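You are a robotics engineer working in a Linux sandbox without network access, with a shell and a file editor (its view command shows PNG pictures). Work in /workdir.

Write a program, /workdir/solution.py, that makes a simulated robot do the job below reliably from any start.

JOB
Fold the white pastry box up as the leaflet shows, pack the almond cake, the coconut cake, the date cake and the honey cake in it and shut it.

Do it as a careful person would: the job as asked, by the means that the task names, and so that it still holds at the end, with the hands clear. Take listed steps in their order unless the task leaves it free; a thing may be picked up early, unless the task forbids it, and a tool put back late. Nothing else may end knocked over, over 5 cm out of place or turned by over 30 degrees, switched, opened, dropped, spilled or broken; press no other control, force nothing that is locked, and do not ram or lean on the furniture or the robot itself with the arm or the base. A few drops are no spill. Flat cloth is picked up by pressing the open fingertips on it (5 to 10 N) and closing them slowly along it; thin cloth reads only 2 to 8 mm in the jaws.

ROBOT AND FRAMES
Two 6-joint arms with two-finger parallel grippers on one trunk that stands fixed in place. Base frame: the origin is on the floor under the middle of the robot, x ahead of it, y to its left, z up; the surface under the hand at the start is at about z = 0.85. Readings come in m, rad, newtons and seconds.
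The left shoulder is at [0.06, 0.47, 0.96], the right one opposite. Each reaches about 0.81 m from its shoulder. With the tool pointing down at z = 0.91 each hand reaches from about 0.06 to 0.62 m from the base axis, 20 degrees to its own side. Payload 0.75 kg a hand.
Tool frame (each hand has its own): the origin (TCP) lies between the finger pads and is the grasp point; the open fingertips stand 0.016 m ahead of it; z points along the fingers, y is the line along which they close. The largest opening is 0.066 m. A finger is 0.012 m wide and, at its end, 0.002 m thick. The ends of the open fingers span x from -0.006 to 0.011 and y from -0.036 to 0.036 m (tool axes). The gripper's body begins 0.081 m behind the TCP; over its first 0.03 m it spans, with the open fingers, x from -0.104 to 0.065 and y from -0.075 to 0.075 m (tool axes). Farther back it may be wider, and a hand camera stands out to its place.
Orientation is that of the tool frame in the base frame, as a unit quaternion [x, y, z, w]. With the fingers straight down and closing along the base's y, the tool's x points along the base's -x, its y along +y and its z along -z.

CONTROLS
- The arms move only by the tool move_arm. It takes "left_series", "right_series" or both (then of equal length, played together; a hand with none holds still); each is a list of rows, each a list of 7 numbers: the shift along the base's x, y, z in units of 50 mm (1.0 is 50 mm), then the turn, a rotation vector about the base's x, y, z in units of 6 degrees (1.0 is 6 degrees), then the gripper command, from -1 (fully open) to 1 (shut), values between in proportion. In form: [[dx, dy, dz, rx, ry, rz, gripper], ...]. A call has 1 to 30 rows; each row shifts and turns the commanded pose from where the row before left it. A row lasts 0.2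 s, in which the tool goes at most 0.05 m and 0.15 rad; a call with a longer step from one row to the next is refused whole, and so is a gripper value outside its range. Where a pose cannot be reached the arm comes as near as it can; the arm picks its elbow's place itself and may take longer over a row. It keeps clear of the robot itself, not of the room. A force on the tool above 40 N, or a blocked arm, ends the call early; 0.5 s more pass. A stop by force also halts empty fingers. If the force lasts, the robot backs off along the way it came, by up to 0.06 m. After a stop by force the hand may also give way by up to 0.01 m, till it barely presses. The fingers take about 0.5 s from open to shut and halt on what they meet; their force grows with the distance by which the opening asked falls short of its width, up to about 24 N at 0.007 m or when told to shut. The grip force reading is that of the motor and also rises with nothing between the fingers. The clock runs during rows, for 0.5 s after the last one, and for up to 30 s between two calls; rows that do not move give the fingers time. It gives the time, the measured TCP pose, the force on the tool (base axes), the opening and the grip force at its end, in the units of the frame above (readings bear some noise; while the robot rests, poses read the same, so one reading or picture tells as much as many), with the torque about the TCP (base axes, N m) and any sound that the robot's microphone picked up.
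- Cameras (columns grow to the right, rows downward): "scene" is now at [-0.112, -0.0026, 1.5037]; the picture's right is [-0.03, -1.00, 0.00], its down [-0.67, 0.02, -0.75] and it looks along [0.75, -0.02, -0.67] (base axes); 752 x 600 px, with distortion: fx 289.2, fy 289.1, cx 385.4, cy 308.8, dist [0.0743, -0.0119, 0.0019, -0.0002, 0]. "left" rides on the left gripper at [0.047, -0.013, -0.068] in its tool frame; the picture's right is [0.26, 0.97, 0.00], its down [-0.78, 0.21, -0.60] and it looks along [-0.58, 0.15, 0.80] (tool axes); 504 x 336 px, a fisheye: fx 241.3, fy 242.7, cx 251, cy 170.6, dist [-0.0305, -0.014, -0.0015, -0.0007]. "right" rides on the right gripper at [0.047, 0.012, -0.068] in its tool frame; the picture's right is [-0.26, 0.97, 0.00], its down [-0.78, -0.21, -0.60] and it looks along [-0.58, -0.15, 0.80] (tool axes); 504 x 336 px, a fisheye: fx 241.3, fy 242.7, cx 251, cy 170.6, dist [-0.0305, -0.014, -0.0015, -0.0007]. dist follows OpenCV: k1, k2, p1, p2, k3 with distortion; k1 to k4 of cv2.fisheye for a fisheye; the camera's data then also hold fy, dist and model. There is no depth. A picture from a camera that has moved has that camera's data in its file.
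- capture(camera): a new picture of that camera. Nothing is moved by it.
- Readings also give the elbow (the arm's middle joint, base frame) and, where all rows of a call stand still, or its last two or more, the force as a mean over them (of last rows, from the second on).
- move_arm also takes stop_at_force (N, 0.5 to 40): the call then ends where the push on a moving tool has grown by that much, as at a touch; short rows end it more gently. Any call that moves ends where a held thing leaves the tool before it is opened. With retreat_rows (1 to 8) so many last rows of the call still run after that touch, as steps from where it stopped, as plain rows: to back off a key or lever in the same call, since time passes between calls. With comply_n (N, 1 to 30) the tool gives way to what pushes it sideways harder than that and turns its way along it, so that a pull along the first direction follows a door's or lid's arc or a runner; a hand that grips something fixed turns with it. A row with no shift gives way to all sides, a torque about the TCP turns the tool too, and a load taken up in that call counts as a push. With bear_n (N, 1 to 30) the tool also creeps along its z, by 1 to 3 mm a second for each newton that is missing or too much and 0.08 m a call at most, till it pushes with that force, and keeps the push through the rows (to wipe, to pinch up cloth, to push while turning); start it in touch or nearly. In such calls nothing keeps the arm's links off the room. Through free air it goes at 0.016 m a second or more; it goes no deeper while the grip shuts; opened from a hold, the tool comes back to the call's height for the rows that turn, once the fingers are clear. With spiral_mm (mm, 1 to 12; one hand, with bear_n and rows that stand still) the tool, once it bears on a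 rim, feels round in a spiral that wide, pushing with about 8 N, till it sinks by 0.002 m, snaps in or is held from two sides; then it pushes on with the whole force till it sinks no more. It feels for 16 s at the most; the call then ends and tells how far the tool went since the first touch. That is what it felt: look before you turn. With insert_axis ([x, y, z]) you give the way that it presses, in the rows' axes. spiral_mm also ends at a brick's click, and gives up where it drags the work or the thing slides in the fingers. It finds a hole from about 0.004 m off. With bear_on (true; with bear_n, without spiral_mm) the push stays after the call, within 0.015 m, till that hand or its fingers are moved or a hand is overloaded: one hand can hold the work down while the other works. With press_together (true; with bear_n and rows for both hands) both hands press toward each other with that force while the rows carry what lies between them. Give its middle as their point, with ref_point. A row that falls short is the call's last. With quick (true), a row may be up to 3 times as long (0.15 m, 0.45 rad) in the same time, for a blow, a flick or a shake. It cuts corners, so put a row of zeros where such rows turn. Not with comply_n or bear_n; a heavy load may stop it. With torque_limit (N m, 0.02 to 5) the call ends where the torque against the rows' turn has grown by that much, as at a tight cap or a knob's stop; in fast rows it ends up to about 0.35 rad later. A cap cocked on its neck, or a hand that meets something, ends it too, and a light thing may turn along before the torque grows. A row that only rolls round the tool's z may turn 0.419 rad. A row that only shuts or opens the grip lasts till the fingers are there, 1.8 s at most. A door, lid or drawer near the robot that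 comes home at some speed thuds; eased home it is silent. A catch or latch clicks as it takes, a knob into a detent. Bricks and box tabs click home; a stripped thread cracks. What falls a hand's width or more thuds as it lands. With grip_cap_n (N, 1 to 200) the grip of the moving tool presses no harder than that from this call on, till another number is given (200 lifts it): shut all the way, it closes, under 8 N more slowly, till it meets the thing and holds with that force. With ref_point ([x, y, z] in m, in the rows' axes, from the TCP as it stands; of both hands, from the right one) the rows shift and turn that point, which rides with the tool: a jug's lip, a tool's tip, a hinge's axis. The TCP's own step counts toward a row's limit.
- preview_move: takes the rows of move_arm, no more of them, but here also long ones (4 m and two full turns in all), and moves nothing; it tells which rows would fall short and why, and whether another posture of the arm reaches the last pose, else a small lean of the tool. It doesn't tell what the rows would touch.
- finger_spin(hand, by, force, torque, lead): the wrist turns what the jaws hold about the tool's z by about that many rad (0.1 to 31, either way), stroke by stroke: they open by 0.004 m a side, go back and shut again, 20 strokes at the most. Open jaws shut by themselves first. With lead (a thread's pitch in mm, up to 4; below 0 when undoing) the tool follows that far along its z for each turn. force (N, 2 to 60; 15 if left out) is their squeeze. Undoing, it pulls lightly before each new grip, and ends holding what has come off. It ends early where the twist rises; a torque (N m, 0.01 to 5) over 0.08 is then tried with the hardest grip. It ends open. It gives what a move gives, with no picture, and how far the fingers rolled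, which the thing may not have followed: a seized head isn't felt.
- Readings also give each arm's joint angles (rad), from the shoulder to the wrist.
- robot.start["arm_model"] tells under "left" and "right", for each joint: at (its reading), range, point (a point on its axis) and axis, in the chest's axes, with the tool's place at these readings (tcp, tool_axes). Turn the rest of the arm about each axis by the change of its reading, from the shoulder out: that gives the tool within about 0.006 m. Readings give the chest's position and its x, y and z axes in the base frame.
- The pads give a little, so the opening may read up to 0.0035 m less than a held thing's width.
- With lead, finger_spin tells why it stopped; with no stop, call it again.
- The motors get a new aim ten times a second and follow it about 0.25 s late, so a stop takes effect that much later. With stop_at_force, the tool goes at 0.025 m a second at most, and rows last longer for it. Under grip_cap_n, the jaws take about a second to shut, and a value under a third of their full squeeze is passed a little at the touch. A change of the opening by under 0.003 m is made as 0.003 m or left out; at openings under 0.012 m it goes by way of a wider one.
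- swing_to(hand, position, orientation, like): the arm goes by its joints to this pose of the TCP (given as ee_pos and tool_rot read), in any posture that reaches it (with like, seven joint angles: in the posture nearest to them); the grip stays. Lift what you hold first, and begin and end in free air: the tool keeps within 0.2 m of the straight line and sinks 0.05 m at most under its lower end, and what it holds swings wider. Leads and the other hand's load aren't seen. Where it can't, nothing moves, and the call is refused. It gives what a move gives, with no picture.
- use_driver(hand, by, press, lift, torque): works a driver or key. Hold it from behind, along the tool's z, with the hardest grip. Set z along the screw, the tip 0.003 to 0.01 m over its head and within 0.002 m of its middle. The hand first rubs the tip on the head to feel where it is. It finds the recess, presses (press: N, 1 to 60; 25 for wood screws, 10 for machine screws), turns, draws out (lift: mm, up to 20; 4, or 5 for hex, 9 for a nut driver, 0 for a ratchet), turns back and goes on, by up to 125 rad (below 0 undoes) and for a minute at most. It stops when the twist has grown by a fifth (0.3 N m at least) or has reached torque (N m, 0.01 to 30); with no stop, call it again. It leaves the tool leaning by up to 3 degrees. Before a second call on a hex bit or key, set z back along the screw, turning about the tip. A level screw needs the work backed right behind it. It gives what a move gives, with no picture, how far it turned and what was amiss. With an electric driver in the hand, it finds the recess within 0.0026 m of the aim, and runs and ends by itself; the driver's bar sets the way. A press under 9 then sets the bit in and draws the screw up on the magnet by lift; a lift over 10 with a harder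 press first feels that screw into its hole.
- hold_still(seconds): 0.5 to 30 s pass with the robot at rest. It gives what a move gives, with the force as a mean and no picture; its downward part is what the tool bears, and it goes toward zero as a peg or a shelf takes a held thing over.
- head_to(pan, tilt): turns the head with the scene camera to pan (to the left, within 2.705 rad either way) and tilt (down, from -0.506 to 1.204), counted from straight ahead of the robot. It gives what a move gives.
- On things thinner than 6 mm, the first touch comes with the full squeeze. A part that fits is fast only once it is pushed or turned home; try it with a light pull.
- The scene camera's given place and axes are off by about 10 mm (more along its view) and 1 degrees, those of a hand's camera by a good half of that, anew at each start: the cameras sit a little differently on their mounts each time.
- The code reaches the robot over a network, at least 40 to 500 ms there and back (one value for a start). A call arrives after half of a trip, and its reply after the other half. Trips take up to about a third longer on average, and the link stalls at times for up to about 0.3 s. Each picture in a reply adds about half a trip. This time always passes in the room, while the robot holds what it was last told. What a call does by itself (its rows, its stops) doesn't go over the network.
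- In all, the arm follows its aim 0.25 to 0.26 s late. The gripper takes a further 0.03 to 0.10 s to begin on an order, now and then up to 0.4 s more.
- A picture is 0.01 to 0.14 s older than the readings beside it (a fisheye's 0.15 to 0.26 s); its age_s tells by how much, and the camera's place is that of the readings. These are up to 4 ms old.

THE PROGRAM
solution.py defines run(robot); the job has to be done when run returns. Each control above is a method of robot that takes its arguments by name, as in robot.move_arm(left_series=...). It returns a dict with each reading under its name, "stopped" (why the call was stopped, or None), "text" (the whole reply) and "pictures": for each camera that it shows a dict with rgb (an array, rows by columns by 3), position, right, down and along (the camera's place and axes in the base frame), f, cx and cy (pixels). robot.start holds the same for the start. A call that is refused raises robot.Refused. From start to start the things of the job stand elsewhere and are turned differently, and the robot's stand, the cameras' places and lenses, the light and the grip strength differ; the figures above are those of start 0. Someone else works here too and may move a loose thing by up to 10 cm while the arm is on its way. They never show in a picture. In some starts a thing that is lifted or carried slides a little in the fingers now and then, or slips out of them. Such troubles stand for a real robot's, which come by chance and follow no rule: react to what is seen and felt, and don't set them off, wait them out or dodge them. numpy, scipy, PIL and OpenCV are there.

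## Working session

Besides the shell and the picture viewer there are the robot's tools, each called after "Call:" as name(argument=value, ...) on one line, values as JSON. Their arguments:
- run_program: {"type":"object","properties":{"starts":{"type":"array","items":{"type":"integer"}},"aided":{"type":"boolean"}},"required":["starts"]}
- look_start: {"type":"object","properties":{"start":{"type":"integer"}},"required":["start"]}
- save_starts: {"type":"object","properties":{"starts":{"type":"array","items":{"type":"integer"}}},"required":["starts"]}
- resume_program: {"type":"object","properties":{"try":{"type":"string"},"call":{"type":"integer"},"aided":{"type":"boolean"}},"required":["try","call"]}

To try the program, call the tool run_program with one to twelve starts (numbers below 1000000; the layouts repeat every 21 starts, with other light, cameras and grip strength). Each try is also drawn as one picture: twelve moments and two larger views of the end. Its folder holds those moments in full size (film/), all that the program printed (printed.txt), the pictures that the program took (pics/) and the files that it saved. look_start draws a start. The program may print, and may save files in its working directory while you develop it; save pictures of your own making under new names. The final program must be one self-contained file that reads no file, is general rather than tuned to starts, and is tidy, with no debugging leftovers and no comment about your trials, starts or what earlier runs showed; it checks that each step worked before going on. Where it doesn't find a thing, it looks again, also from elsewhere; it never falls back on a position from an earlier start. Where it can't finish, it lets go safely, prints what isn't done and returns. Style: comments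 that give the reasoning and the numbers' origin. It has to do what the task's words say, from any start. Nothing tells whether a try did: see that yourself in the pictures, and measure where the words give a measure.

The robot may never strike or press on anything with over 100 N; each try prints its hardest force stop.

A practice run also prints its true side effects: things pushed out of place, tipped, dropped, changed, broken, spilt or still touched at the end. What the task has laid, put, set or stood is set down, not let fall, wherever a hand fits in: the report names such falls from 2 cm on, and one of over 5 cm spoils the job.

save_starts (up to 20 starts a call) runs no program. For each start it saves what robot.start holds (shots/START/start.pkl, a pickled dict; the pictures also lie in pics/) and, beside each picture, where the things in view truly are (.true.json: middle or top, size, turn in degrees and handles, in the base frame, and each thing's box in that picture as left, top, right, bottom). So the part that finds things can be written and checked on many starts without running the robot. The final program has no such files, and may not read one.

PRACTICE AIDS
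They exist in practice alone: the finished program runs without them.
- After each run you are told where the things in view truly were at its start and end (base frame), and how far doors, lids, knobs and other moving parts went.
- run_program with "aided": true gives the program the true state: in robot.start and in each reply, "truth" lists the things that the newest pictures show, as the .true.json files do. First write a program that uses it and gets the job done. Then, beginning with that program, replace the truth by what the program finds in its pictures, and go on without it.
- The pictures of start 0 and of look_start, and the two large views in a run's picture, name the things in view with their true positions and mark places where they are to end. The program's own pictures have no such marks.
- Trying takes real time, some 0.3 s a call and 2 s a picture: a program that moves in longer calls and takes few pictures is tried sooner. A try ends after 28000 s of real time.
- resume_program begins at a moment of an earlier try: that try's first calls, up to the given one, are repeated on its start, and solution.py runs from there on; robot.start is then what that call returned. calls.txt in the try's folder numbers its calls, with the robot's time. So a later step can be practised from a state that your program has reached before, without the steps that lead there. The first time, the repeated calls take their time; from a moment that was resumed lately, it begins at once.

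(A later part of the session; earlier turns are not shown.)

```bash
cd /workdir; cat dev/p1_geom.py dev/p2_box.py
```

```text
import numpy as np
import cv2
from scipy.ndimage import gaussian_filter1d, map_coordinates
from scipy.spatial.transform import Rotation

DEG = np.pi / 180
X, Y, Z = np.eye(3)
HANDS = ("left", "right")
TABLE = 0.85


# ---------------------------------------------------------------- rigid motions

def unit(v):
    v = np.asarray(v, float)
    return v / np.linalg.norm(v, axis=-1, keepdims=True)


def turn(rotvec):
    return cv2.Rodrigues(np.asarray(rotvec, float))[0]


def rotvec(R):
    return Rotation.from_matrix(R).as_rotvec()


def pose(R=np.eye(3), p=(0, 0, 0)):
    T = np.eye(4)
    T[:3, :3], T[:3, 3] = R, p
    return T


def inverse(T):
    return pose(T[:3, :3].T, -T[:3, :3].T @ T[:3, 3])


def apply(T, points):
    return np.asarray(points, float) @ T[:3, :3].T + T[:3, 3]


def about(point, axis, angle):
    R = turn(np.asarray(axis, float) * angle)
    return pose(R, point - R @ point)


def nudge(six):
    return pose(turn(six[3:6]), six[:3])


def blend(A, B, t):
    R = turn(t * rotvec(B[:3, :3] @ A[:3, :3].T)) @ A[:3, :3]
    return pose(R, (1 - t) * A[:3, 3] + t * B[:3, 3])


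def wrap(a):
    return (a + np.pi) % (2 * np.pi) - np.pi


# ---------------------------------------------------------------- the arm's joints

# Measured over free moves, to 1 mm at the tool: each joint's lag from friction, and its sag for
# the level reach of upper arm (per m), forearm (per m) and hand (per unit of its axis).
FRICTION = np.array([0.33, 0.49, 0.47, 0.16, 0.12, 0.29]) * DEG
SAG = np.array([[0, 0, 0], [2.7, 2.1, 0.26], [0, 1.8, 0], [0, 0, 0.53], [0, 0, 0.42], [0, 0, 0]]) * DEG
STIFFNESS = np.array([80, 400, 350, 80, 80, 15.0])    # N m per rad, roughly


class Chain:
    """The six joints of one arm, from robot.start["arm_model"] (its third entry is a dummy)."""

    def __init__(self, model, chest):
        real = [0, 1, 3, 4, 5, 6]
        self.at = np.array(model["at"])[real]
        self.range = np.array(model["range"])[real]
        self.point = np.array(model["point"])[real] + chest
        self.axis = unit(np.array(model["axis"])[real])
        axes = Rotation.from_matrix(np.array(model["tool_axes"]).T).as_matrix()
        self.tool = pose(axes, np.array(model["tcp"]) + chest)
        self.zero = self.links(np.zeros(6))

    def links(self, q):
        """The tool's pose, and a point on each joint's axis and that axis."""
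        T, points, axes = np.eye(4), [], []
        for point, axis, angle in zip(self.point, self.axis, q - self.at):
            points.append(apply(T, point))
            axes.append(T[:3, :3] @ axis)
            T = T @ about(point, axis, angle)
        return T @ self.tool, np.array(points), np.array(axes)

    def forward(self, q):
        """The tool's pose, and its shift and turn for each joint's radian."""
        T, points, axes = self.links(q)
        return T, np.vstack([np.cross(axes, T[:3, 3] - points).T, axes.T])

    def sag(self, q):
        """By how much each joint hangs behind its command under the arm's weight."""
        T, points, axes = self.links(q)
        levers = np.array([points[2] - points[1], points[4] - points[2], T[:3, 2]])
        return (SAG * np.cross(axes[:, None], levers)[..., 2]).sum(1)

    def solve(self, T, q):
        """Joint angles near q for the pose T, and the distance that is left (m)."""
        for _ in range(40):
            now, J = self.forward(q)
            miss = np.r_[T[:3, 3] - now[:3, 3], 0.2 * rotvec(T[:3, :3] @ now[:3, :3].T)]
            if np.linalg.norm(miss) < 2e-5:
                break
            J[3:] *= 0.2
            step = np.linalg.solve(J.T @ J + 1e-5 * np.eye(6), J.T @ miss)
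            q = np.clip(q + step * min(1, 0.4 / np.abs(step).max()), *self.range.T)
        return q, np.linalg.norm(miss)

    def postures(self, T):
        """The joint angles for a pose with the wrist bent down and up; none beyond the arm's reach."""
        rest, points, axes = self.zero
        side, shoulder = axes[0, 2], points[1]
        R = T[:3, :3] @ rest[:3, :3].T
        x, y, z = T[:3, 3] - R @ (rest[:3, 3] - points[4]) - shoulder
        upper, fore = points[2] - shoulder, points[4] - points[2]
        a, b, c = np.linalg.norm(upper), np.linalg.norm(fore), np.linalg.norm([x, y, z])
        if not 0.1 < c < a + b:
            return []
        rise = np.arctan2(np.hypot(x, y), z)
        lean = rise - np.arccos((a * a + c * c - b * b) / (2 * a * c)) - np.arctan2(upper[0], upper[2])
        pitch = rise + np.arccos((b * b + c * c - a * a) / (2 * b * c)) - np.arctan2(fore[0], fore[2])
        heading = np.arctan2(y, x)
        W = turn(-pitch * Y) @ turn(-heading * Z) @ R
        return [np.array([side * heading, lean, pitch - lean, side * np.arctan2(s * W[1, 2], s * W[0, 2]),
                          s * np.arccos(np.clip(W[2, 2], -1, 1)), side * np.arctan2(s * W[2, 1], -s * W[2, 0])])
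                for s in (1, -1)]


# ---------------------------------------------------------------- cameras

def given_pose(pic):
    R = Rotation.from_matrix(np.array([pic["right"], pic["down"], pic["along"]]).T).as_matrix()
    return pose(R, pic["position"])


def project(pic, camera, points):
    """Pixels of base-frame points, for a camera that stands at the pose `camera`."""
    x, y, z = apply(inverse(camera), np.atleast_2d(points)).T
    k = pic["dist"]
    if pic["model"] == "fisheye":
        r = np.hypot(x, y) + 1e-12
        a = np.minimum(np.arctan2(r, z), 1.6)
        scale = a * (1 + k[0] * a**2 + k[1] * a**4 + k[2] * a**6 + k[3] * a**8) / r
        x, y = x * scale, y * scale
    else:
        x, y = x / np.maximum(z, 1e-3), y / np.maximum(z, 1e-3)
        r2 = x * x + y * y
        capped = np.minimum(r2, 4.0)
        scale = 1 + k[0] * capped + k[1] * capped**2 + k[4] * capped**3
        x, y = (x * scale + 2 * k[2] * x * y + k[3] * (r2 + 2 * x * x),
                y * scale + k[2] * (r2 + 2 * y * y) + 2 * k[3] * x * y)
    return np.c_[pic["f"] * x + pic["cx"], pic["fy"] * y + pic["cy"]]


def rays(pic, camera, pixels):
    K = np.array([[pic["f"], 0, pic["cx"]], [0, pic["fy"], pic["cy"]], [0, 0, 1.0]])
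    undo = cv2.fisheye.undistortPoints if pic["model"] == "fisheye" else cv2.undistortPoints
    flat = undo(np.asarray(pixels, float).reshape(-1, 1, 2), K, np.array(pic["dist"], float))[:, 0]
    return unit(np.c_[flat, np.ones(len(flat))] @ camera[:3, :3].T)


def plan_view(pic, camera, frame, us, vs, image=None):
    """The picture as it lies on the x-y plane of `frame`: columns at us, rows at vs."""
    u, v = np.meshgrid(us, vs)
    px = project(pic, camera, apply(frame, np.c_[u.ravel(), v.ravel(), np.zeros(u.size)]))
    px = px.astype(np.float32).reshape(u.shape + (2,))
    return cv2.remap(pic["rgb"] if image is None else image, px[..., 0], px[..., 1], cv2.INTER_LINEAR)


# ---------------------------------------------------------------- the box
# Box frame: origin on the table under the middle of the floor panel, u to the right,
# v toward the lid, w up. All sizes were measured on the flat blank.

CARD = 0.0028                      # thickness; the creases lie in the middle of it
HALF_U, HALF_V = 0.0865, 0.0765    # floor panel, middle to crease
WALL = 0.0455                      # crease to rim
EAR_V = 0.0731                     # the ears' creases
LID_U, LID_V, TUCK_V = 0.0826, 0.1222, 0.265
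ROLL_V = (-0.1214, -0.1283)        # the two creases of the front wall's top


def mirrored(half):
    return half + [(-u, v) for u, v in half[::-1]]


def build_panels():
    """name: (parent, a point on the crease, the axis that folds it up, convex outline)."""
    rim = HALF_U + WALL
    panels = {
        "floor": (None, (0, 0), X, mirrored([(HALF_U, -HALF_V), (HALF_U, HALF_V)])),
        "front": ("floor", (0, -HALF_V), -X, mirrored([(HALF_U, ROLL_V[0]), (HALF_U, -HALF_V)])),
        "top": ("front", (0, ROLL_V[0]), -X, mirrored([(0.0835, ROLL_V[1]), (0.0835, ROLL_V[0])])),
        "inner": ("top", (0, ROLL_V[1]), -X, mirrored([(0.0815, -0.172), (0.0835, ROLL_V[1])])),
        "back": ("floor", (0, HALF_V), X, mirrored([(HALF_U, HALF_V), (HALF_U, LID_V)])),
        "lid": ("back", (0, LID_V), X, mirrored([(LID_U, LID_V), (LID_U, TUCK_V)])),
        "tuck": ("lid", (0, TUCK_V), X, mirrored([(0.0765, TUCK_V), (0.0655, 0.302)])),
    }
    halves = {
        "side": ("floor", (HALF_U, 0), -Y,
                 [(HALF_U, -EAR_V), (rim, -EAR_V), (rim, EAR_V), (HALF_U, EAR_V)]),
        "front ear": ("side", (0.11, -EAR_V), -X,
                      [(0.0895, -0.1324), (0.12, -0.1324), (0.1304, -0.112), (0.1304, -EAR_V),
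                       (0.0895, -EAR_V)]),
        "back ear": ("side", (0.11, EAR_V), X,
                     [(0.0895, EAR_V), (0.1304, EAR_V), (0.1304, 0.105), (0.12, 0.1256),
                      (0.0895, 0.1256)]),
        "wing": ("lid", (LID_U, 0.19), -Y,
                 [(LID_U, 0.128), (0.093, 0.132), (0.103, 0.141), (0.112, 0.154), (0.12, 0.17),
                  (0.12, 0.244), (LID_U, 0.2575)]),
    }
    for which, s in (("left", -1), ("right", 1)):
        for name, (parent, (u, v), axis, outline) in halves.items():
            parent = f"{which} side" if parent == "side" else parent
            panels[f"{which} {name}"] = (parent, (s * u, v), axis * (1, s, 1),
                                         [(s * a, b) for a, b in outline[::s]])
    return panels


PANELS = build_panels()
NAMES = list(PANELS)
FLAPS = NAMES[1:]
OUTLINES = [np.array(PANELS[name][3]) for name in NAMES]
CUT, CREASE = 0, 1


def panel_poses(angles):
    """For each panel, the map from its place in the flat blank (w = 0 mid-card) to the box frame."""
    poses = {"floor": pose(p=(0, 0, CARD / 2))}
    for name, angle in zip(FLAPS, angles):
        parent, point, axis, _ = PANELS[name]
        poses[name] = poses[parent] @ about(np.r_[point, 0.0], axis, angle)
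    return poses


def depth_inside(outline, points):
    """How far flat points lie inside a counter-clockwise convex outline."""
    along = unit(np.roll(outline, -1, 0) - outline)
    inward = np.c_[-along[:, 1], along[:, 0]]
    return (points @ inward.T - (outline * inward).sum(1)).min(-1)


def build_marks(step=0.005):
    """Points on the cut edges and creases: panel, kind, place, and the way out of the panel."""
    marks = []
    for k, name in enumerate(NAMES):
        lines = list(zip(OUTLINES[k], np.roll(OUTLINES[k], -1, 0)))
        if name == "floor":    # the two slots for the tabs, drawn clockwise as they are holes
            for u0, u1 in ((0.029, 0.066), (-0.066, -0.029)):
                slot = np.array([(u0, -0.0725), (u0, -0.068), (u1, -0.068), (u1, -0.0725)])
                lines += zip(slot, np.roll(slot, -1, 0))
        for a, b in lines:
            n = max(1, int(np.linalg.norm(b - a) / step))
            out = unit([b[1] - a[1], a[0] - b[0]])
            for point in a + np.outer((np.arange(n) + 0.5) / n, b - a):
                if name == "inner" and out[1] < -0.9 and 0.031 < abs(point[0]) < 0.064:
                    point = point + 0.003 * out    # the tabs
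                beyond = [NAMES[j] for j, o in enumerate(OUTLINES)
                          if j != k and depth_inside(o, point + 0.001 * out) > 0]
                if not beyond:
                    marks.append((k, CUT, *point, *out))
                elif beyond[0] == PANELS[name][0]:
                    marks.append((k, CREASE, *point, *out))
    marks = np.array(marks)
    zero = np.zeros(len(marks))
    return marks[:, 0].astype(int), marks[:, 1].astype(int), np.c_[marks[:, 2:4], zero], np.c_[marks[:, 4:6], zero]


MARK_PANEL, MARK_KIND, MARK_PLACE, MARK_OUT = build_marks()


def lineage(name):
    return [] if name == "floor" else [name] + lineage(PANELS[name][0])


CARRIES = np.array([[flap in lineage(name) for flap in FLAPS] for name in NAMES])


def hidden(poses, eye, points, own):
    """Which box-frame points have another panel between them and the eye."""
    covered = np.zeros(len(points), bool)
    for k, name in enumerate(NAMES):
        back = inverse(poses[name])
        e, p = apply(back, eye), apply(back, points)
        crossing = (e[2] * p[:, 2] < 0) & (np.abs(p[:, 2]) > 0.4 * CARD) & (own != k)
        if crossing.any():
            t = e[2] / (e[2] - p[crossing, 2])
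            through = e[:2] + t[:, None] * (p[crossing, :2] - e[:2])
            covered[crossing] |= depth_inside(OUTLINES[k], through) > -0.001
    return covered


class Photo:
    """One picture, with what is needed to look for the box's edges in it."""

    def __init__(self, pic):
        self.pic = pic
        self.grey = pic["rgb"].astype(np.float32).mean(2)
        # The robot is black and a fisheye's corners are too: no card is to be found there.
        dark = cv2.GaussianBlur(self.grey, (0, 0), 1.2) < 0.36 * np.percentile(self.grey, 92)
        dark = cv2.morphologyEx(dark.astype(np.uint8), cv2.MORPH_OPEN, np.ones((5, 5), np.uint8))
        dark[[0, -1]] = dark[:, [0, -1]] = 1
        self.blind = cv2.dilate(dark, np.ones((7, 7), np.uint8)).astype(np.float32)

    def sample(self, image, px):
        px = px.astype(np.float32)
        return cv2.remap(image, px[..., 0], px[..., 1], cv2.INTER_LINEAR, borderMode=cv2.BORDER_REPLICATE)

    def marks(self, camera, angles):
        """The marks in sight of a camera (box frame): indices, pixels, normals, and the pixels'
        motion along the normals for a small move of the box and for each flap's angle."""
        poses = panel_poses(angles)
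        T = np.array([poses[name] for name in NAMES])[MARK_PANEL]
        eye, face = camera[:3, 3], T[:, :3, 2]
        points = np.einsum("nij,nj->ni", T[:, :3, :3], MARK_PLACE) + T[:, :3, 3]
        out = np.einsum("nij,nj->ni", T[:, :3, :3], MARK_OUT)
        facing = (unit(eye - points) * face).sum(1)
        points = points + np.sign(facing)[:, None] * face * CARD / 2
        px = project(self.pic, camera, points)
        keep = (self.sample(self.blind, px[None])[0] < 0.5) & (np.abs(facing) > 0.12)
        keep &= (points - eye) @ camera[:3, 2] > 0.01
        keep[keep] = ~hidden(poses, eye, points[keep], MARK_PANEL[keep])
        index = np.flatnonzero(keep)
        points, px, out, face = points[index], px[index], out[index], face[index]
        slope = np.stack([project(self.pic, camera, points + 1e-4 * e) - px for e in (X, Y, Z)], -1) / 1e-4
        along = unit(np.einsum("nij,nj->ni", slope, np.cross(face, out)))
        normal = np.c_[-along[:, 1], along[:, 0]]
        normal *= np.sign(np.einsum("ni,nij,nj->n", normal, slope, out))[:, None]
        g = np.einsum("ni,nij->nj", normal, slope)
        J = [g, np.cross(points, g)]
        for j, name in enumerate(FLAPS):
            parent, point, axis, _ = PANELS[name]
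            swing = np.cross(poses[parent][:3, :3] @ axis, points - apply(poses[parent], np.r_[point, 0]))
            J.append(((swing * g).sum(1) * CARRIES[MARK_PANEL[index], j])[:, None])
        return index, px, normal, np.hstack(J)

    def candidates(self, index, px, normal, angles, reach):
        """For each mark the four best edges of its kind along its normal: offsets and merits."""
        s = np.arange(-reach - 3, reach + 3.01, 0.5)
        line = px[:, None] + s[:, None] * normal[:, None]
        along = np.c_[normal[:, 1], -normal[:, 0]][:, None]
        profile = np.mean([self.sample(self.grey, line + k * along) for k in (-2, -1, 0, 1, 2)], 0)
        fall = -gaussian_filter1d(profile, 1.8, order=1, mode="nearest") * 5
        furrow = gaussian_filter1d(profile, 3.6, order=2, mode="nearest") * 45
        bent = np.abs(np.r_[0, angles][MARK_PANEL[index]]) > 15 * DEG
        crease = (MARK_KIND[index] == CREASE)[:, None]
        # A cut edge mostly falls from white card to a darker ground; a flat crease is a
        # dark furrow, a bent one a step either way.
        merit = np.where(crease, np.where(bent[:, None], 0.5 * np.abs(fall), furrow),
                         np.maximum(fall, -0.25 * fall))
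        offset, strength = peaks(merit * (self.sample(self.blind, line) < 0.5), s)
        return offset, strength**2 / (strength**2 + 25)

    def fit(self, camera, angles, prior, rng):
        """Match the model to the picture. `prior` is the covariance of (box move, flap angles).
        Gives that change, the information about it, and the share of marks that found an edge."""
        root = np.linalg.cholesky(prior + 1e-12 * np.eye(len(prior)))
        z, spread = np.zeros(len(prior)), 1.0
        for stage in range(5):
            y = root @ z
            index, px, normal, J = self.marks(inverse(nudge(y)) @ camera, angles + y[6:])
            if len(index) < 25:
                return None
            A = J @ root
            sigma = np.percentile(np.linalg.norm(A, axis=1), 85) * spread
            reach = int(np.clip(3 * sigma, 4, 45))
            offset, merit = self.candidates(index, px, normal, angles + y[6:], reach)
            step = np.zeros(len(z))
            if reach > 4:
                step = search(A, offset, merit, z, spread, sigma, reach, rng)
            for width in (2.0, 1.5, 1.0, 1.0):
                miss = offset - (A @ step)[:, None]
                match = merit * np.exp(-0.5 * (miss / width) ** 2)
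                weight = match / (match.sum(1, keepdims=True) + 0.1)
                # Neighbouring marks err together, so each counts as good to 2 px only.
                w = weight.sum(1) / 2.0**2
                step = step + np.linalg.solve(A.T @ (w[:, None] * A) + np.eye(len(z)),
                                              A.T @ (weight * miss).sum(1) / 2.0**2 - z - step)
            z = z + step
            spread *= 0.35
            if stage and reach <= 4:
                break
        return root @ z, J.T @ (w[:, None] * J), index, match.max(1)


def peaks(profiles, s):
    """Places and heights of the four highest peaks in each row, sampled at the offsets s."""
    inner = profiles[:, 1:-1]
    heights = np.where((inner > profiles[:, :-2]) & (inner >= profiles[:, 2:]), np.maximum(inner, 0), 0)
    heights[:, :4] = heights[:, -4:] = 0
    best = np.argsort(-heights, axis=1)[:, :4]
    rows = np.arange(len(profiles))[:, None]
    a, b, c = (profiles[rows, best + k] for k in range(3))
    places = s[best + 1] + 0.25 * (a - c) / np.minimum(a - 2 * b + c, -1e-6)
    return np.where(heights[rows, best] > 0, places, 0), heights[rows, best]


def search(A, offset, merit, z, spread, sigma, reach, rng):
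    """Cross-entropy search for the step that lays most marks on edges, from blurred to sharp."""
    grid = np.arange(-reach - 1, reach + 1.01, 0.5)
    rows = np.arange(len(A)) * len(grid)
    mean, root = np.zeros(len(z)), spread * np.eye(len(z))
    for width in np.geomspace(max(0.45 * min(sigma, 15), 1.5), 1.3, 6):
        table = (merit[..., None] * np.exp(-0.5 * ((grid - offset[..., None]) / width) ** 2)).max(1)
        table[:, [0, -1]] = 0
        steps = mean + rng.standard_normal((700, len(z))) @ root.T
        steps[0] = mean
        cells = np.clip(np.rint((steps @ A.T - grid[0]) * 2), 0, len(grid) - 1).astype(int)
        score = table.ravel()[cells + rows].sum(1) - 0.7 * ((z + steps) ** 2).sum(1)
        elite = steps[np.argsort(-score)[:40]]
        mean = elite.mean(0)
        root = np.linalg.cholesky(np.cov(elite.T) + 0.08 * root @ root.T)
    return mean
```

```bash
cd /workdir; cat dev/p3_belief.py dev/p4_motion.py
```

```text
# ---------------------------------------------------------------- what is known, and how well

TIP = np.array([0.004, 0.0, 0.016])    # the middle between the fingertips, in tool axes
JAW = 1.035                            # the fingertips' true gap for each metre of the reading


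def finger_marks(opening):
    """Points and directions on the three edges that outline each finger for its hand camera."""
    half = opening / JAW / 2
    edges = [((0.0086, half + 0.0019, 0.016), (0.206, 0.422, -1), np.linspace(0.003, 0.028, 12)),
             ((-0.001, half - 0.0004, 0.016), (-0.355, 0.095, -1), np.linspace(0.003, 0.045, 14)),
             ((0.0086, half - 0.0004, 0.016), (-1, 0, 0), np.linspace(0.0024, 0.0072, 5))]
    marks = [(TIP + JAW * ((np.array(p) + t * np.array(d)) * (1, s, 1) - TIP), unit(d) * (1, s, 1),
              (0.006, s * (half + 0.003), -0.004))
             for s in (1, -1) for p, d, ts in edges for t in ts]
    return map(np.array, zip(*marks))


def fit_mount(photo, mount, opening, rng):
    """Shift the camera on its hand till the black fingers lie where the picture shows them."""
    points, directions, cores = finger_marks(opening)
    pic, shift, sd = photo.pic, np.zeros(3), 0.006
    for reach, spread in ((45, 1), (20, 0.35), (6, 0.1), (3, 0), (3, 0)):
        camera = pose(p=shift) @ mount
        px = project(pic, camera, points)
        along = unit(project(pic, camera, points + 1e-3 * directions) - px)
        normal = np.c_[-along[:, 1], along[:, 0]]
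        normal *= np.sign(((px - project(pic, camera, cores)) * normal).sum(1))[:, None]
        A = np.stack([((project(pic, camera, points - 1e-4 * e) - px) * normal).sum(1) for e in (X, Y, Z)], 1) * sd / 1e-4
        s = np.arange(-reach - 3, reach + 3.01, 0.5)
        profile = photo.sample(photo.grey, px[:, None] + s[:, None] * normal[:, None])
        rise = gaussian_filter1d(profile, 1.8, order=1, mode="nearest") * 5 * (np.roll(profile, 5, 1) < 110)
        offset, strength = peaks(rise, s)
        merit = strength**2 / (strength**2 + 400)
        if spread:
            shift = shift + sd * search(A, offset, merit, shift / sd, spread, 15 * spread, reach, rng)
        else:
            w = merit[:, 0] / (1 + offset[:, 0] ** 2)
            shift = shift + sd * np.linalg.solve(A.T @ (w[:, None] * A) + np.eye(3), A.T @ (w * offset[:, 0]))
    return pose(p=shift) @ mount, w.mean()


class Belief:
    """A Kalman filter over the robot's errors and the box's state, fed with pictures of the box.

    Each arm has fixed errors of its joints' zeros, a smaller part that changes with the
    posture, and a lean of its camera. The head camera has a fixed error of its own."""

    ZERO = {"left": slice(0, 6), "right": slice(6, 12)}
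    WANDER = {"left": slice(12, 18), "right": slice(18, 24)}
    LEAN = {"left": slice(24, 30), "right": slice(30, 36), "scene": slice(36, 42)}
    BOX, ANGLES = slice(42, 45), slice(45, 45 + len(FLAPS))
    WANDER_SD = np.array([0.2, 0.2, 0.25, 0.3, 0.35, 0.3]) * DEG

    def __init__(self, start):
        chest = np.array(start["chest position"])
        self.chain = {h: Chain(start["arm_model"][h], chest) for h in HANDS}
        self.given_mount = {h: inverse(read_pose(start, h)) @ given_pose(start["pictures"][h]) for h in HANDS}
        self.mount = {}
        self.q = {h: self.chain[h].at for h in HANDS}
        self.rng = np.random.default_rng(0)
        self.x = np.zeros(45 + len(FLAPS))
        zero, lean = np.array([1.5, 1.2, 1.5, 2.5, 2.5, 2.5]) * DEG, [0.0008] * 3 + [0.006] * 3
        sd = np.r_[zero, zero, self.WANDER_SD, self.WANDER_SD, lean, lean, 0.007, 0.007, 0.012, [DEG] * 3,
                   0.02, 0.02, 0.08, np.full(len(FLAPS), 0.2 * DEG)]
        self.P = np.diag(sd**2)

    def read(self, h, tool, near):
        """Take in a hand's pose as the motors read it."""
        q = self.chain[h].solve(tool, near)[0]
        # What changes with the posture is forgotten over about 0.6 rad of travel.
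        keep = np.ones(len(self.x))
        keep[self.WANDER[h]] = np.exp(-np.linalg.norm((q - self.q[h]) * (1, 1, 1, 0.6, 0.6, 0.3)) / 0.6)
        self.x *= keep
        self.P *= np.outer(keep, keep)
        self.P[self.WANDER[h], self.WANDER[h]] += np.diag((1 - keep[self.WANDER[h]] ** 2) * self.WANDER_SD**2)
        self.q[h] = q

    def error(self, h, x=None):
        x = self.x if x is None else x
        return x[self.ZERO[h]] + x[self.WANDER[h]]

    def tool(self, h, x=None):
        return self.chain[h].forward(self.q[h] + self.error(h, x))[0]

    def box(self, x=None):
        bx, by, yaw = (self.x if x is None else x)[self.BOX]
        return pose(turn(yaw * Z), (bx, by, TABLE))

    def angles(self):
        return self.x[self.ANGLES].copy()

    def angle(self, flap):
        return self.x[self.ANGLES][FLAPS.index(flap)]

    def camera(self, name, pic, x=None):
        x = self.x if x is None else x
        if name == "scene":
            return given_pose(pic) @ nudge(x[self.LEAN[name]])
        # The fingers fix the camera but for a turn about their tips.
        return self.tool(name, x) @ pose(p=TIP) @ nudge(x[self.LEAN[name]]) @ pose(p=-TIP) @ self.mount[name]

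    def assume(self, where, value, sd):
        """Replace some of the state by a new value that owes nothing to the rest."""
        self.x[where] = value
        self.P[where, :] = self.P[:, where] = 0
        index = np.arange(len(self.x))[where]
        self.P[index, index] = np.square(sd)

    def assume_angle(self, flap, degrees, sd):
        self.assume(self.ANGLES.start + FLAPS.index(flap), degrees * DEG, sd * DEG)

    def doubt_box(self, shift, yaw):
        self.P[self.BOX, self.BOX] += np.diag([shift, shift, yaw * DEG]) ** 2

    def see(self, name, photo, least=0.4):
        """Take in one picture. Gives the share of the marks in sight that met an edge."""
        def relative(x):
            return inverse(self.box(x)) @ self.camera(name, photo.pic, x)

        def change(x):
            D = seen_from @ inverse(relative(x))
            return np.r_[D[:3, 3], rotvec(D[:3, :3]), x[self.ANGLES] - self.x[self.ANGLES]]

        seen_from = relative(self.x)
        H = np.zeros((6 + len(FLAPS), len(self.x)))
        H[6:, self.ANGLES] = np.eye(len(FLAPS))
        parts = [self.LEAN[name], self.BOX] + ([] if name == "scene" else [self.ZERO[name], self.WANDER[name]])
        for i in np.r_[tuple(parts)]:
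            H[:, i] = change(self.x + 1e-5 * np.eye(len(self.x))[i]) / 1e-5
        S = H @ self.P @ H.T + np.diag(np.r_[[0.0004] * 3, [0.003] * 3, np.zeros(len(FLAPS))] ** 2)
        found = photo.fit(seen_from, self.angles(), S, self.rng)
        if found is None:
            return 0.0
        y, information, index, match = found
        if match.mean() >= least:
            K = self.P @ H.T @ np.linalg.inv(S)
            target = y
            for _ in range(3):
                x = self.x + K @ target
                target = y + H @ (x - self.x) - change(x)
            self.x = x
            self.P = self.P - K @ (S - np.linalg.inv(np.linalg.inv(S) + information)) @ K.T
            self.P = (self.P + self.P.T) / 2
        return match.mean()


def read_pose(reply, h):
    return pose(Rotation.from_quat(reply[h + "_tool_rot"]).as_matrix(), reply[h + "_ee_pos"])


# ---------------------------------------------------------------- moving the hands

OPEN = 0.066 * JAW


class Trouble(Exception):
    """A step cannot be done or did not work."""


def hand_at(tip, z, y):
    """The tool pose with the fingertips' middle at `tip`, fingers along z, closing along about y."""
    z = unit(z)
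    x = unit(np.cross(y, z))
    R = np.array([x, np.cross(z, x), z]).T
    return pose(R, np.asarray(tip, float) - R @ TIP)


def difference(A, B):
    """The shift and turn that lead from pose B to pose A."""
    return np.r_[A[:3, 3] - B[:3, 3], rotvec(A[:3, :3] @ B[:3, :3].T)]


class Step:
    """One row: a true pose of the tool, the jaws' opening, and the force to press with there."""

    def __init__(self, T, gap=None, push=(0, 0, 0)):
        self.T, self.gap, self.push = T, gap, np.array(push, float)


class Arm:
    """Turns true poses into rows, with a lead that makes up for sag and friction."""

    bias = np.zeros(3)

    def __init__(self, h, belief):
        self.h, self.belief, self.chain = h, belief, belief.chain[h]
        self.gap, self.way = OPEN, np.zeros(6)
        self.rebase(0.002)
        q = belief.q[h]
        self.sent = self.chain.forward(q + self.chain.sag(q))[0]

    def rebase(self, doubt):
        """After a stop the robot commands about the pose that it measures."""
        self.sent = self.chain.forward(self.belief.q[self.h])[0]
        self.doubt, self.last = doubt, None

    def joints(self, poses):
        """True joint angles along the poses, followed on from the present posture."""
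        q, out = self.belief.q[self.h] + self.belief.error(self.h), []
        for T in poses:
            q, left = self.chain.solve(T, q)
            if left > 0.002:
                raise Trouble(f"the {self.h} hand does not reach {np.round(T[:3, 3], 3)}")
            out.append(q)
        return out

    def line(self, goals, stride, swing):
        """Steps on straight lines through the goals, one for each row."""
        steps, last = [], self.last or Step(self.belief.tool(self.h), self.gap)
        for goal in goals:
            goal = goal if isinstance(goal, Step) else Step(goal)
            goal = Step(goal.T, last.gap if goal.gap is None else goal.gap, goal.push)
            d = difference(goal.T, last.T)
            n = max(1, int(np.ceil(max(np.linalg.norm(d[:3]) / stride, np.linalg.norm(d[3:]) / swing) - 1e-6)))
            steps += [Step(blend(last.T, goal.T, t), goal.gap, last.push + t * (goal.push - last.push))
                      for t in np.arange(1, n + 1) / n]
            last = goal
        return steps

    def rows(self, steps):
        rows, error = [], self.belief.error(self.h)
        reached = self.belief.q[self.h] if self.last is None else self.wanted
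        for step, q in zip(steps, self.joints([step.T for step in steps])):
            q = q - error
            q = q + self.chain.forward(q)[1][:3].T @ step.push / STIFFNESS
            self.way = np.clip(self.way + (q - reached) / (0.1 * DEG), -1, 1)
            reached = q
            goal = pose(p=self.bias) @ self.chain.forward(q + self.chain.sag(q) + FRICTION * self.way)[0]
            d = difference(goal, self.sent)
            n = int(max(np.linalg.norm(d[:3]) / 0.049, np.linalg.norm(d[3:]) / 0.147)) + 1
            rows += [np.r_[d[:3] / 0.05 / n, d[3:] / (6 * DEG) / n, max(-1, 1 - 2 * step.gap / OPEN)].tolist()] * n
            self.sent = goal
        self.last, self.wanted, self.gap = steps[-1], reached, steps[-1].gap
        return rows

    def learn(self):
        """In free air, what the hand misses by beyond its scatter of 1 mm is an error in `sent`."""
        miss = difference(self.chain.forward(self.belief.q[self.h])[0], self.chain.forward(self.wanted)[0])
        variance = self.doubt**2 + 0.0004**2
        gain = variance / (variance + 0.001**2)
        self.sent = pose(turn(gain * miss[3:]) @ self.sent[:3, :3], self.sent[:3, 3] + gain * miss[:3])
        self.doubt = np.sqrt((1 - gain) * variance)
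        return miss


class Hands:
    """Moves the hands to true poses (as the belief has them) and takes the pictures."""

    def __init__(self, robot):
        self.robot = robot
        self.belief = Belief(robot.start)
        self.note(robot.start)
        self.settled = True
        self.arm = {h: Arm(h, self.belief) for h in HANDS}

    def note(self, reply):
        self.reply = reply
        for h in HANDS:
            self.belief.read(h, read_pose(reply, h), np.array(reply[h + "_joint angles"])[[0, 1, 3, 4, 5, 6]])
        return reply

    def tool(self, h):
        return self.belief.tool(h)

    def tip(self, h):
        return apply(self.tool(h), TIP)

    def aim(self, h):
        return self.tool(h) if self.arm[h].last is None else self.arm[h].last.T

    def force(self, h):
        return np.array(self.reply.get(h + "_mean force", self.reply[h + "_ft_force"]))

    def opening(self, h):
        return self.reply[h + "_opening"] * JAW

    def trim(self, h, axes=(1, 1, 0)):
        """Under load the hand strays from its aim: lead the next rows by most of that."""
        self.arm[h].bias = self.arm[h].bias + 0.8 * np.array(axes) * (apply(self.aim(h), TIP) - self.tip(h))

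    def photo(self, name):
        if not self.settled:    # a picture is up to 0.26 s old, and the arm follows 0.25 s late
            self.note(self.robot.hold_still(seconds=0.5))
            self.settled = True
        pic = self.robot.capture(camera=name)["pictures"][name]
        if name in HANDS:    # the hand may have crept since its last reading
            self.belief.read(name, given_pose(pic) @ inverse(self.belief.given_mount[name]), self.belief.q[name])
        return Photo(pic)

    def move(self, goals, stride=0.038, swing=0.12, rest=0, free=True, **options):
        """Go through the goals ({hand: poses or steps}). Gives the reason of a stop, or None."""
        steps = {h: self.arm[h].line(goals[h], stride, swing) for h in goals}
        for h in steps:
            self.arm[h].joints([step.T for step in steps[h]])
        series = {h: self.arm[h].rows(steps[h]) for h in steps}
        n = max(map(len, series.values())) + rest
        for h in series:
            series[h] += [[0.0] * 6 + series[h][-1][6:]] * (n - len(series[h]))
        for i in range(0, n, 30):
            reply = self.note(self.robot.move_arm(**{h + "_series": series[h][i:i + 30] for h in series}, **options))
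            if reply["stopped"]:
                break
        self.missed, self.settled = {}, rest >= 2
        for h in series:
            if reply["stopped"] or "bear_n" in options:
                self.arm[h].rebase(0.01)
            elif free and not steps[h][-1].push.any():
                self.missed[h] = self.arm[h].learn()
        return reply["stopped"]

    def go(self, h, *goals, **options):
        return self.move({h: goals}, **options)
```

```bash
cd /workdir; cat dev/xh.py
```

```text
L, R = HANDS
def tilted(u, v):
    return unit([np.tan(u * DEG), np.tan(v * DEG), -1])
def ramp(x, xs, ys): return float(np.interp(x, xs, ys))
def cs(a): return np.cos(a * DEG), np.sin(a * DEG)
def up(T, d): return pose(p=d * Z) @ T

def see(H, name, tag="", loud=False):
    ph = H.photo(name); b = H.belief
    if name != "scene" and name not in b.mount:
        b.mount[name], w = fit_mount(ph, b.given_mount[name], H.opening(name), b.rng)
    m = b.see(name, ph)
    if loud: say(H, f"see {name} {tag} match {m:.2f} est {vec(b.x[b.BOX] * (1000, 1000, 1 / DEG))} ")

ALIAS = {"front wall": "front", "wall top": "top", "inner wall": "inner", "back wall": "back", "lid flap": "tuck", "left lid wing": "left wing", "right lid wing": "right wing"}
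def cheat(H):
    b = H.belief; t = things(LOG[-1][3]); x = t.get("white pastry box")
    if FAKE: return
    if x: b.assume(b.BOX, [x["centre"][0], x["centre"][1], x["yaw"] * DEG], [0.0005, 0.0005, 0.005])
    for n, v in t.items():
        n = ALIAS.get(n, n)
        if n in FLAPS: b.assume_angle(n, v["now"], 0.7)
FAKE = os.getcwd() == "/tmp"

class Lab:
    def __init__(s, H): s.H, s.b = H, H.belief
    def at(s, p, z, y): return s.b.box() @ hand_at(p, z, y)
    def F(s, f): return s.b.box()[:3, :3] @ np.array(f, float)
    def expect(s, **angles):
        for n, a in angles.items(): s.b.assume_angle(n.replace("_", " "), a, 4)
        cheat(s.H)
    def deg(s, n): return s.b.angle(n) / DEG
    def begin(s, robot):
        H, b, at = s.H, s.b, s.at
        t = things(robot.start)["white pastry box"]
        b.assume(b.BOX, [t["centre"][0], t["centre"][1], t["yaw"] * DEG], [0.001, 0.001, 0.005])
        b.see("scene", Photo(robot.start["pictures"]["scene"]))
        H.move({L: [at((-0.02, 0.03, 0.09), tilted(0, 0), -X)], R: [at((0.22, -0.05, 0.10), tilted(-20, 0), -X)]}, rest=2); see(H, L); see(H, R)
    def drag(s, goal, n=3):
        H, b, at = s.H, s.b, s.at
        for k in range(n):
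            d = np.r_[goal, TABLE] - b.box()[:3, 3]
            if np.linalg.norm(d) < 0.015: break
            if FAKE: b.x[b.BOX][:2] = goal
            d = d * 1.55 * min(1, 0.13 / np.linalg.norm(d))
            T = at((-0.02, 0.06, 0.0028), tilted(10, 10), -X)
            H.move({L: [up(T, 0.02), up(T, 0.007), Step(T, push=(0, 0, -9)), Step(T, push=(0, 0, -9)), Step(pose(p=d) @ T, push=(0, 0, -9)), Step(pose(p=d) @ T, push=(0, 0, -9)), pose(p=d + 0.03 * Z) @ T],
                    R: [hand_at((0.36, -0.13, 0.95), (0, 0.3, -1), Y)]}, stride=0.025)
            cheat(H); say(H, "dragged")
    def hold(s, h, p, z, N=15, y=-X, side=(0, 0, 0), other=None):
        H = s.H; T = s.at(p, z, y)
        goals = {h: [Step(up(T, 0.06), 0.0), up(T, 0.014), up(T, 0.002), Step(T, push=(0, 0, -N / 2)), Step(T, push=(0, 0, -N))]}
        if other: goals[L if h == R else R] = other
        H.move(goals)
        more = N + np.clip(1.3 * (N - H.force(h)[2]), -5, 12)
        s.firm = {h: [Step(T, push=np.array([0, 0, -more]) + s.F(side))]}; say(H, f"hold {more:.0f}", h)
    def carry(s, h, grip, goal, other=None):
        H, b = s.H, s.b; T = b.box() @ grip
        H.move({h: [Step(up(T, 0.05), 0.035), T, Step(T, 0.0)], **(other or {})}, rest=2, free=False)
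        G = pose(turn(goal[2] * DEG * Z), (goal[0], goal[1], TABLE)) @ grip
        H.go(h, up(T, 0.003), up(G, 0.003), G, G, Step(G, 0.035), Step(G, 0.035), up(G, 0.06), free=False)
        b.x[b.BOX] = goal[0], goal[1], goal[2] * DEG; cheat(H); say(H, "carried", h)
    def front(s, h, u=-0.012, N=8, lean=12, split=True, sign=-1):
        H = s.H; r = 0.0955; o = -Y; pad = s.padder((u, -HALF_V), o, sign, lean)
        def clamp(near, far, push=(0, 0, 0), tilt=None):
            near, far = np.array([u, *near]), np.array([u, *far]); g = unit(far - near) if tilt is None else np.array([0, *cs(tilt)])
            return Step(s.at((near + far) / 2, np.cross(g, X) + np.tan(lean * DEG) * X, -sign * g), np.linalg.norm(far - near), s.F(push))
        def along(p, gap, tilt): return np.array(p) + gap * np.array(cs(tilt))
        scoop(s, h, pad, r, o, (6, 15, 28, 40))
        if not FAKE and things(LOG[-1][3]).get("front wall", {}).get("now", 0) < 15: return False
        H.go(h, *[pad(0.078, a, 35, 0.035, push=1.5 * (Z * cs(a)[0] - o * cs(a)[1])) for a in (52, 64, 76, 90)]); say(H, "88", h); H.trim(h)
        def over(psi, gap, tilt):
            c, sn = cs(psi); p = (-0.0755 + 0.032 * sn, 0.0475 + 0.032 * c)
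            return clamp(p, along(p, gap, tilt), 3 * c * Y - 7 * sn * Z, tilt)
        H.go(h, over(20, 0.035, 35), over(40, 0.035, 35), over(58, 0.035, 35)); say(H, "58", h); H.trim(h)
        H.go(h, over(75, 0.035, 32), over(98, 0.035, 30), rest=8); say(H, "98", h); H.arm[h].bias = np.zeros(3)
        def wide(p, tilt, push=(0, 0, 0)): return clamp(p, along(p, OPEN, tilt), push, tilt)
        def roof(front, top, inner, rho=0.034): return apply(front_pose(s, front, top, inner), (u, ROLL_V[1] - rho, -0.0014))[1:]
        def face(front, r): return (-HALF_V - r * cs(front)[0] - 0.0014 * cs(front)[1], 0.0014 + r * cs(front)[1] - 0.0014 * cs(front)[0])
        back = [clamp(p, along(p, g, t), tilt=t) for p, g, t in (((-0.05, 0.066), 0.04, 35), ((-0.066, 0.077), 0.05, 38), ((-0.095, 0.074), 0.06, 42))]
        H.go(h, *back, wide((-0.118, 0.058), 46), wide((-0.122, 0.028), 50), wide(face(25, 0.034), 50), free=False); say(H, "released", h)
        H.go(h, *[wide(face(a, 0.034), ramp(a, (40, 80), (50, 56)), 3.5 * (Z * cs(a)[0] + Y * cs(a)[1])) for a in (45, 60, 75, 91)], rest=1); say(H, "wall up", h); H.trim(h, (1, 1, 1))
        H.go(h, clamp(face(91, 0.034), roof(91, 55, 5), 3 * Y), clamp(face(91, 0.034), roof(91, 72, 12), 3 * Y - 3 * Z), clamp(face(91, 0.033), roof(91, 90, 15), 2 * Y - 6 * Z), rest=1); say(H, "105", h)
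        H.go(h, clamp(face(91, 0.031), roof(91, 92, 30), 2 * Y - 7 * Z), clamp(face(91, 0.028), roof(91, 92, 45), Y - 7 * Z), rest=1); say(H, "135", h)
        H.go(h, clamp(face(91, 0.024), roof(91, 92, 62), -5 * Z), clamp(face(91, 0.019), roof(91, 92, 78), -3 * Z), rest=1); say(H, "168", h)
        H.go(h, clamp((-0.073, 0.014), (-0.073, 0.014), tilt=0), rest=3, free=False); say(H, "pinched", h); H.arm[h].bias = np.zeros(3)
        return True
    def padder(s, c, o, sign, lean=0):
        c = np.array([c[0], c[1], CARD / 2])
        def pad(rad, a, tilt, gap=0.04, lift=0.0, push=(0, 0, 0)):
            (ca, sa), (ct, st), (cl, sl) = cs(a), cs(tilt), cs(lean)
            low = o * ct - Z * st; z = -o * st - Z * ct; z = z * cl + np.cross(Z, o) * sl
            p = c + rad * (o * ca + Z * sa) + ramp(a, (0, 60), (0.001, 0.002)) * (o * sa - Z * ca) + Z * (lift + 0.0048 * abs(sl))
            return Step(s.at(p - low * gap / 2, z, sign * low), gap, s.F(push))
        return pad
    def fold(s, h, name, c, o, r, peak, N, sign, lean=0, end_tilt=35, split=False, last=5, over=None):
        H = s.H; pad = s.padder(c, o, sign, lean)
        H.move({h: [pad(r + 0.007, 0, 10, lift=0.03), pad(r + 0.007, 0, 10, lift=0.006)], **s.firm}); s.firm = {}
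        rows = [pad(r + 0.006, 0, 10, push=-6 * Z), pad(r + 0.006, 0, 10, push=-6 * Z), pad(r + 0.002, 0, 10, push=-5 * Z - 3 * o),
                pad(r, 0, 10, push=-5 * Z - 0.6 * N * o), pad(r, 0, 10, push=-4 * Z - N * o), pad(r, 0, 10, push=-N * o)]
        def step(a):
            ca, sa = cs(a)
            push = -ramp(a, (40, 70), (N, 0)) * (o * ca + Z * sa) + ramp(a, (0, 16, 70, peak), (0, 5, 4, last)) * (Z * ca - o * sa)
            return pad(r - ramp(a, (40, 70), (0, 0.012)), a, ramp(a, (30, 100), (10, end_tilt)), ramp(a, (60, 120), (0.04, 0.028)), push=push)
        arc = [5, 12, 20, 30, 40, 50, 60, 70] + list(np.linspace(70, peak, int((peak - 70) / 14) + 2)[1:])
        if split:
            H.go(h, *rows, *map(step, arc[:4])); say(H, "30", h); rows, arc = [], arc[4:]
            H.go(h, *map(step, arc[:4])); say(H, "70", h); arc = arc[4:]
        H.go(h, *rows, *map(step, arc), rest=1, stride=0.05, swing=0.15); say(H, f"{name} peak", h)
        def down(a, N): return pad(0.035, a, end_tilt, 0.028, push=N * (Z * cs(a)[0] - o * cs(a)[1]))
        def reached():
            p = apply(inverse(s.b.box()) @ H.tool(h), TIP + sign * Y * H.opening(h) / 2) - (*c, CARD / 2)
            return np.arctan2(p[2] - 0.0014, p @ o) / DEG
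        if over and (FAKE or things(LOG[-1][3]).get(name, {}).get("now", 99) > 60):
            H.go(h, down(150, 8), down(over + 3, 12), rest=1, free=False); say(H, f"reached {reached():.0f}", h)
            for N in (16, 20, 24):
                if reached() > over - 1.5 or H.go(h, down(over + 8, N), rest=1, free=False): break
                say(H, f"reached {reached():.0f}", h)
            H.go(h, down(150, 0), down(125, 0), pad(0.04, 100, 35, 0.028), pad(0.07, 80, 35, 0.028), free=False); say(H, "rest"); return
        H.go(h, pad(r, (peak + 80) / 2, end_tilt, 0.028), pad(r + 0.025, 70, end_tilt, 0.028), free=False); say(H, "rest")
    def square(s, h, which):
        sg = 1 if which == "right" else -1; pad = s.padder((sg * HALF_U, 0), sg * X, -sg)
        s.H.go(h, pad(0.075, 62, 25, 0.0), pad(0.036, 55, 25, 0.0), pad(0.035, 80, 25, 0.0), pad(0.035, 92, 25, 0.0, push=-5 * sg * X), rest=2, free=False); say(s.H, "squared", h)
        s.H.go(h, pad(0.036, 65, 25, 0.0), pad(0.075, 70, 25, 0.0), free=False); say(s.H, "rest")
    def ear(s, h, which, end, start_tilt=30, end_tilt=12, lean=0):
        H, b = s.H, s.b; sg = 1 if which == "right" else -1; e = 1 if end == "back" else -1
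        P = panel_poses(b.angles())[which + " side"]
        def hand(p, gap, tilt, centred=False):
            ct, st = cs(tilt); inward = -sg * X * ct + Z * st
            return Step(s.at(apply(P, p) - inward * gap / 2, -sg * X * st - Z * ct + np.tan(lean * DEG) * Y, sg * inward), gap)
        def f(a, lift=0.0):
            r = ramp(a, (30, 90), (0.044, 0.04)); ca, sa = cs(a)
            return hand([sg * (HALF_U + ramp(a, (30, 110), (0.018, 0.024)) + lift), e * (EAR_V + r * ca), r * sa], ramp(a, (10, 65), (0.0, 0.055)), ramp(a, (30, 100), (start_tilt, end_tilt)))
        shut = hand([sg * (HALF_U + 0.024), e * (EAR_V - 0.03), 0.002], 0, end_tilt)
        a0 = min(-25, s.deg(f"{which} {end} ear") - 24)
        H.go(h, f(a0, 0.055), f(a0), *map(f, (*np.arange(a0 + 20, 0, 20), 12, 30, 48, 66, 84, 105, 130)), Step(blend(f(130).T, shut.T, 0.5), 0.03), shut, free=False, rest=2); say(H, "squeezed", h)
        H.go(h, Step(shut.T, 0.04), f(130), f(100, 0.01), f(80, 0.055), free=False); say(H, "ear done")
    def roll(s, h, u=-0.012, tilt=38, end_tilt=-5, sign=-1):
        H = s.H; pad = s.padder((u, -HALF_V), -Y, sign, 12)
        def clamp(near, far, push=(0, 0, 0), gap=None):
            near, far = np.array([u, *near]), np.array([u, *far]); g = unit(far - near)
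            return Step(s.at((near + far) / 2, np.cross(g, X) + 0.21 * X, -sign * g), np.linalg.norm(far - near) if gap is None else gap, s.F(push))
        H.go(h, pad(0.064, 0, tilt, OPEN, lift=0.06), pad(0.064, 0, tilt, OPEN, lift=0.008), pad(0.058, 0, tilt, OPEN, lift=0.002),
             pad(0.049, 0, tilt, OPEN, lift=0.002, push=6 * Y),
             *[pad(ramp(a, (0, 20, 60), (0.049, 0.045, 0.031)), a, tilt, OPEN, push=ramp(a, (20, 50), (6, 0)) * Y + 4 * (Z * cs(a)[0] + Y * cs(a)[1])) for a in (8, 18, 30, 45, 60, 75, 90)], rest=1)
        say(H, "front up", h)
        v = -HALF_V - 0.0015; keep = 4 * Y
        H.go(h, clamp((v, 0.031), (-0.041, 0.062), keep), clamp((v, 0.031), (-0.036, 0.048), keep), clamp((v, 0.030), (-0.037, 0.034), keep - 4 * Z), rest=1); say(H, "top over", h)
        H.go(h, clamp((v, 0.023), (-0.043, 0.023), keep - 4 * Z), clamp((v, 0.017), (-0.053, 0.016), keep / 2 - 4 * Z), rest=1); say(H, "inner down", h)
        H.go(h, clamp((v, 0.014), (-0.066, 0.014 + 0.012 * np.tan(end_tilt * DEG)), gap=0.0), rest=3, free=False); say(H, "pinched", h)


def front_pose(s, front, top, inner):
    q = s.b.angles()
    q[:3] = np.array([front, top, inner]) * DEG
    return panel_poses(q)["inner"]

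def flick(s, h, pad, r, o, N, top=35):
    H = s.H
    H.move({h: [pad(r + 0.008, 0, 10, lift=0.03), pad(r + 0.008, 0, 10, lift=0.006)], **s.firm}); s.firm = {}
    H.go(h, pad(r + 0.007, 0, 10, push=-5 * Z), pad(r + 0.007, 0, 10, push=-10 * Z), rest=1); say(H, "down", h)
    H.go(h, pad(r + 0.002, 0, 10, push=-9 * Z - 4 * o), pad(r, 0, 10, push=-8 * Z - 0.7 * N * o), pad(r, 0, 10, push=-6 * Z - N * o), rest=1); say(H, "edge", h)
    def step(a):
        ca, sa = cs(a)
        return pad(r - ramp(a, (10, 35), (0, 0.003)), a, 10, push=-N * (o * ca + Z * sa) + ramp(a, (0, 8), (0, 2.5)) * (Z * ca - o * sa))
    H.go(h, *map(step, [0, 3, 7, 12] + list(np.arange(18, top + 1, 7)))); say(H, "lifted", h)
    H.go(h, pad(r + 0.015, top, 15), pad(r + 0.012, 10, 30, 0.03), free=False); say(H, "set")

def scoop(s, h, pad, r, o, arc):
    s.H.go(h, pad(r + 0.012, 0, 38, 0.03, lift=0.008), pad(r + 0.008, 0, 38, 0.03, lift=0.003), pad(r - 0.008, 0, 38, 0.03, lift=0.003, push=-2 * o)); say(s.H, "under", h)
    s.H.go(h, *[pad(r - ramp(a, (0, 25), (0.014, 0.022)), a, 38, 0.03, push=2.5 * (Z * cs(a)[0] - o * cs(a)[1])) for a in arc]); say(s.H, "scooped", h)

def precrease(s, h, u=-0.012, lean=10, peak=105, sign=-1, away=None):
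    H = s.H; r = 0.0955; o = -Y; pad = s.padder((u, -HALF_V), o, sign, lean)
    def fork(front, top, inner, gap=0.0, rho=0.009, push=(0, 0, 0), lead=0):
        P = front_pose(s, front, top, inner); Q = front_pose(s, front, top, inner + lead)[:3, :3]
        return Step(s.at(apply(P, (u, ROLL_V[1] - rho, 0)), Q @ Y + np.tan(lean * DEG) * X, -sign * Q @ Z), gap, s.F(push))
    scoop(s, h, pad, r, o, (6, 15, 28, 40))
    if not FAKE and things(LOG[-1][3]).get("front wall", {}).get("now", 0) < 15: return False
    H.go(h, pad(0.062, 45, 35, 0.03, push=3 * Z), fork(42, 7, 7, 0.015), fork(42, 7, 7), fork(42, 7, 7), free=False); say(H, "forked", h)
    path = [fork(ramp(t, (0, 0.7), (42, 3)), 7 + 5 * t, 7 + (peak - 7) * t, push=-4.5 * Z * min(1, 2 * t), lead=6 * min(1, 3 * t)) for t in np.linspace(0.125, 1, 8)]
    H.move({h: path, **(away or {})}, rest=1, free=False); say(H, "bent", h)
    rest = 0.585 * (peak - 13)
    H.go(h, fork(5, 6, (peak + rest) / 2), fork(12, 0, rest), fork(12, 0, rest, 0.025), fork(12, 0, rest, 0.03, 0.065), free=False); s.expect(front=12, top=0, inner=rest); say(H, "let go", h)
    return True

def roll(s, h, u=-0.012, lean=10, sign=-1, tilt=38, wall=90):
    H = s.H; pad = s.padder((u, -HALF_V), -Y, sign, lean)
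    def clamp(near, far, push=(0, 0, 0), tilt=None):
        near, far = np.array([u, *near]), np.array([u, *far]); g = unit(far - near) if tilt is None else np.array([0, *cs(tilt)])
        return Step(s.at((near + far) / 2, np.cross(g, X) + np.tan(lean * DEG) * X, -sign * g), np.linalg.norm(far - near), s.F(push))
    def roof(front, top, inner, rho=0.034): return apply(front_pose(s, front, top, inner), (u, ROLL_V[1] - rho, -0.0014))[1:]
    def face(front, r): return (-HALF_V - r * cs(front)[0] - 0.0014 * cs(front)[1], 0.0014 + r * cs(front)[1] - 0.0014 * cs(front)[0])
    iw = s.deg("inner")
    H.move({h: [pad(0.085, 0, tilt, OPEN, lift=0.03), pad(0.07, 0, tilt, OPEN, lift=0.003), pad(0.056, 0, tilt, OPEN, lift=0.002),
         pad(0.047, 0, tilt, OPEN, lift=0.002, push=2 * Y),
         *[pad(ramp(a, (0, 20, 60), (0.047, 0.043, 0.036)), a, ramp(a, (20, 75), (tilt, 56)), OPEN, push=4 * (Z * cs(a)[0] + Y * cs(a)[1])) for a in (10, 20, 32, 45, 60, 75, wall)]], **s.firm}, rest=1); s.firm = {}
    say(H, "front up", h)
    H.go(h, clamp(face(wall, 0.036), roof(wall, 0, iw - 5), 4 * Y), clamp(face(wall, 0.036), roof(wall, 5, iw + 20), 2 * Y - 2 * Z), clamp(face(wall, 0.034), roof(wall, 10, 95), 2 * Y - 5 * Z), rest=1); say(H, "95", h)
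    H.go(h, clamp(face(wall, 0.03), roof(wall, 12, 112), 2 * Y - 5 * Z), clamp(face(wall, 0.026), roof(wall, 13, 130), 2 * Y - 4 * Z), rest=1); say(H, "130", h)
    H.go(h, clamp(face(wall, 0.021), roof(wall, 35, 120), 2 * Y - 4 * Z), clamp(face(wall, 0.017), roof(wall, 65, 100), Y - 5 * Z), rest=1); say(H, "165", h)
    H.go(h, clamp((-0.073, 0.013), (-0.073, 0.013), -3 * Z, tilt=0), rest=3, free=False); say(H, "pinched", h)
```

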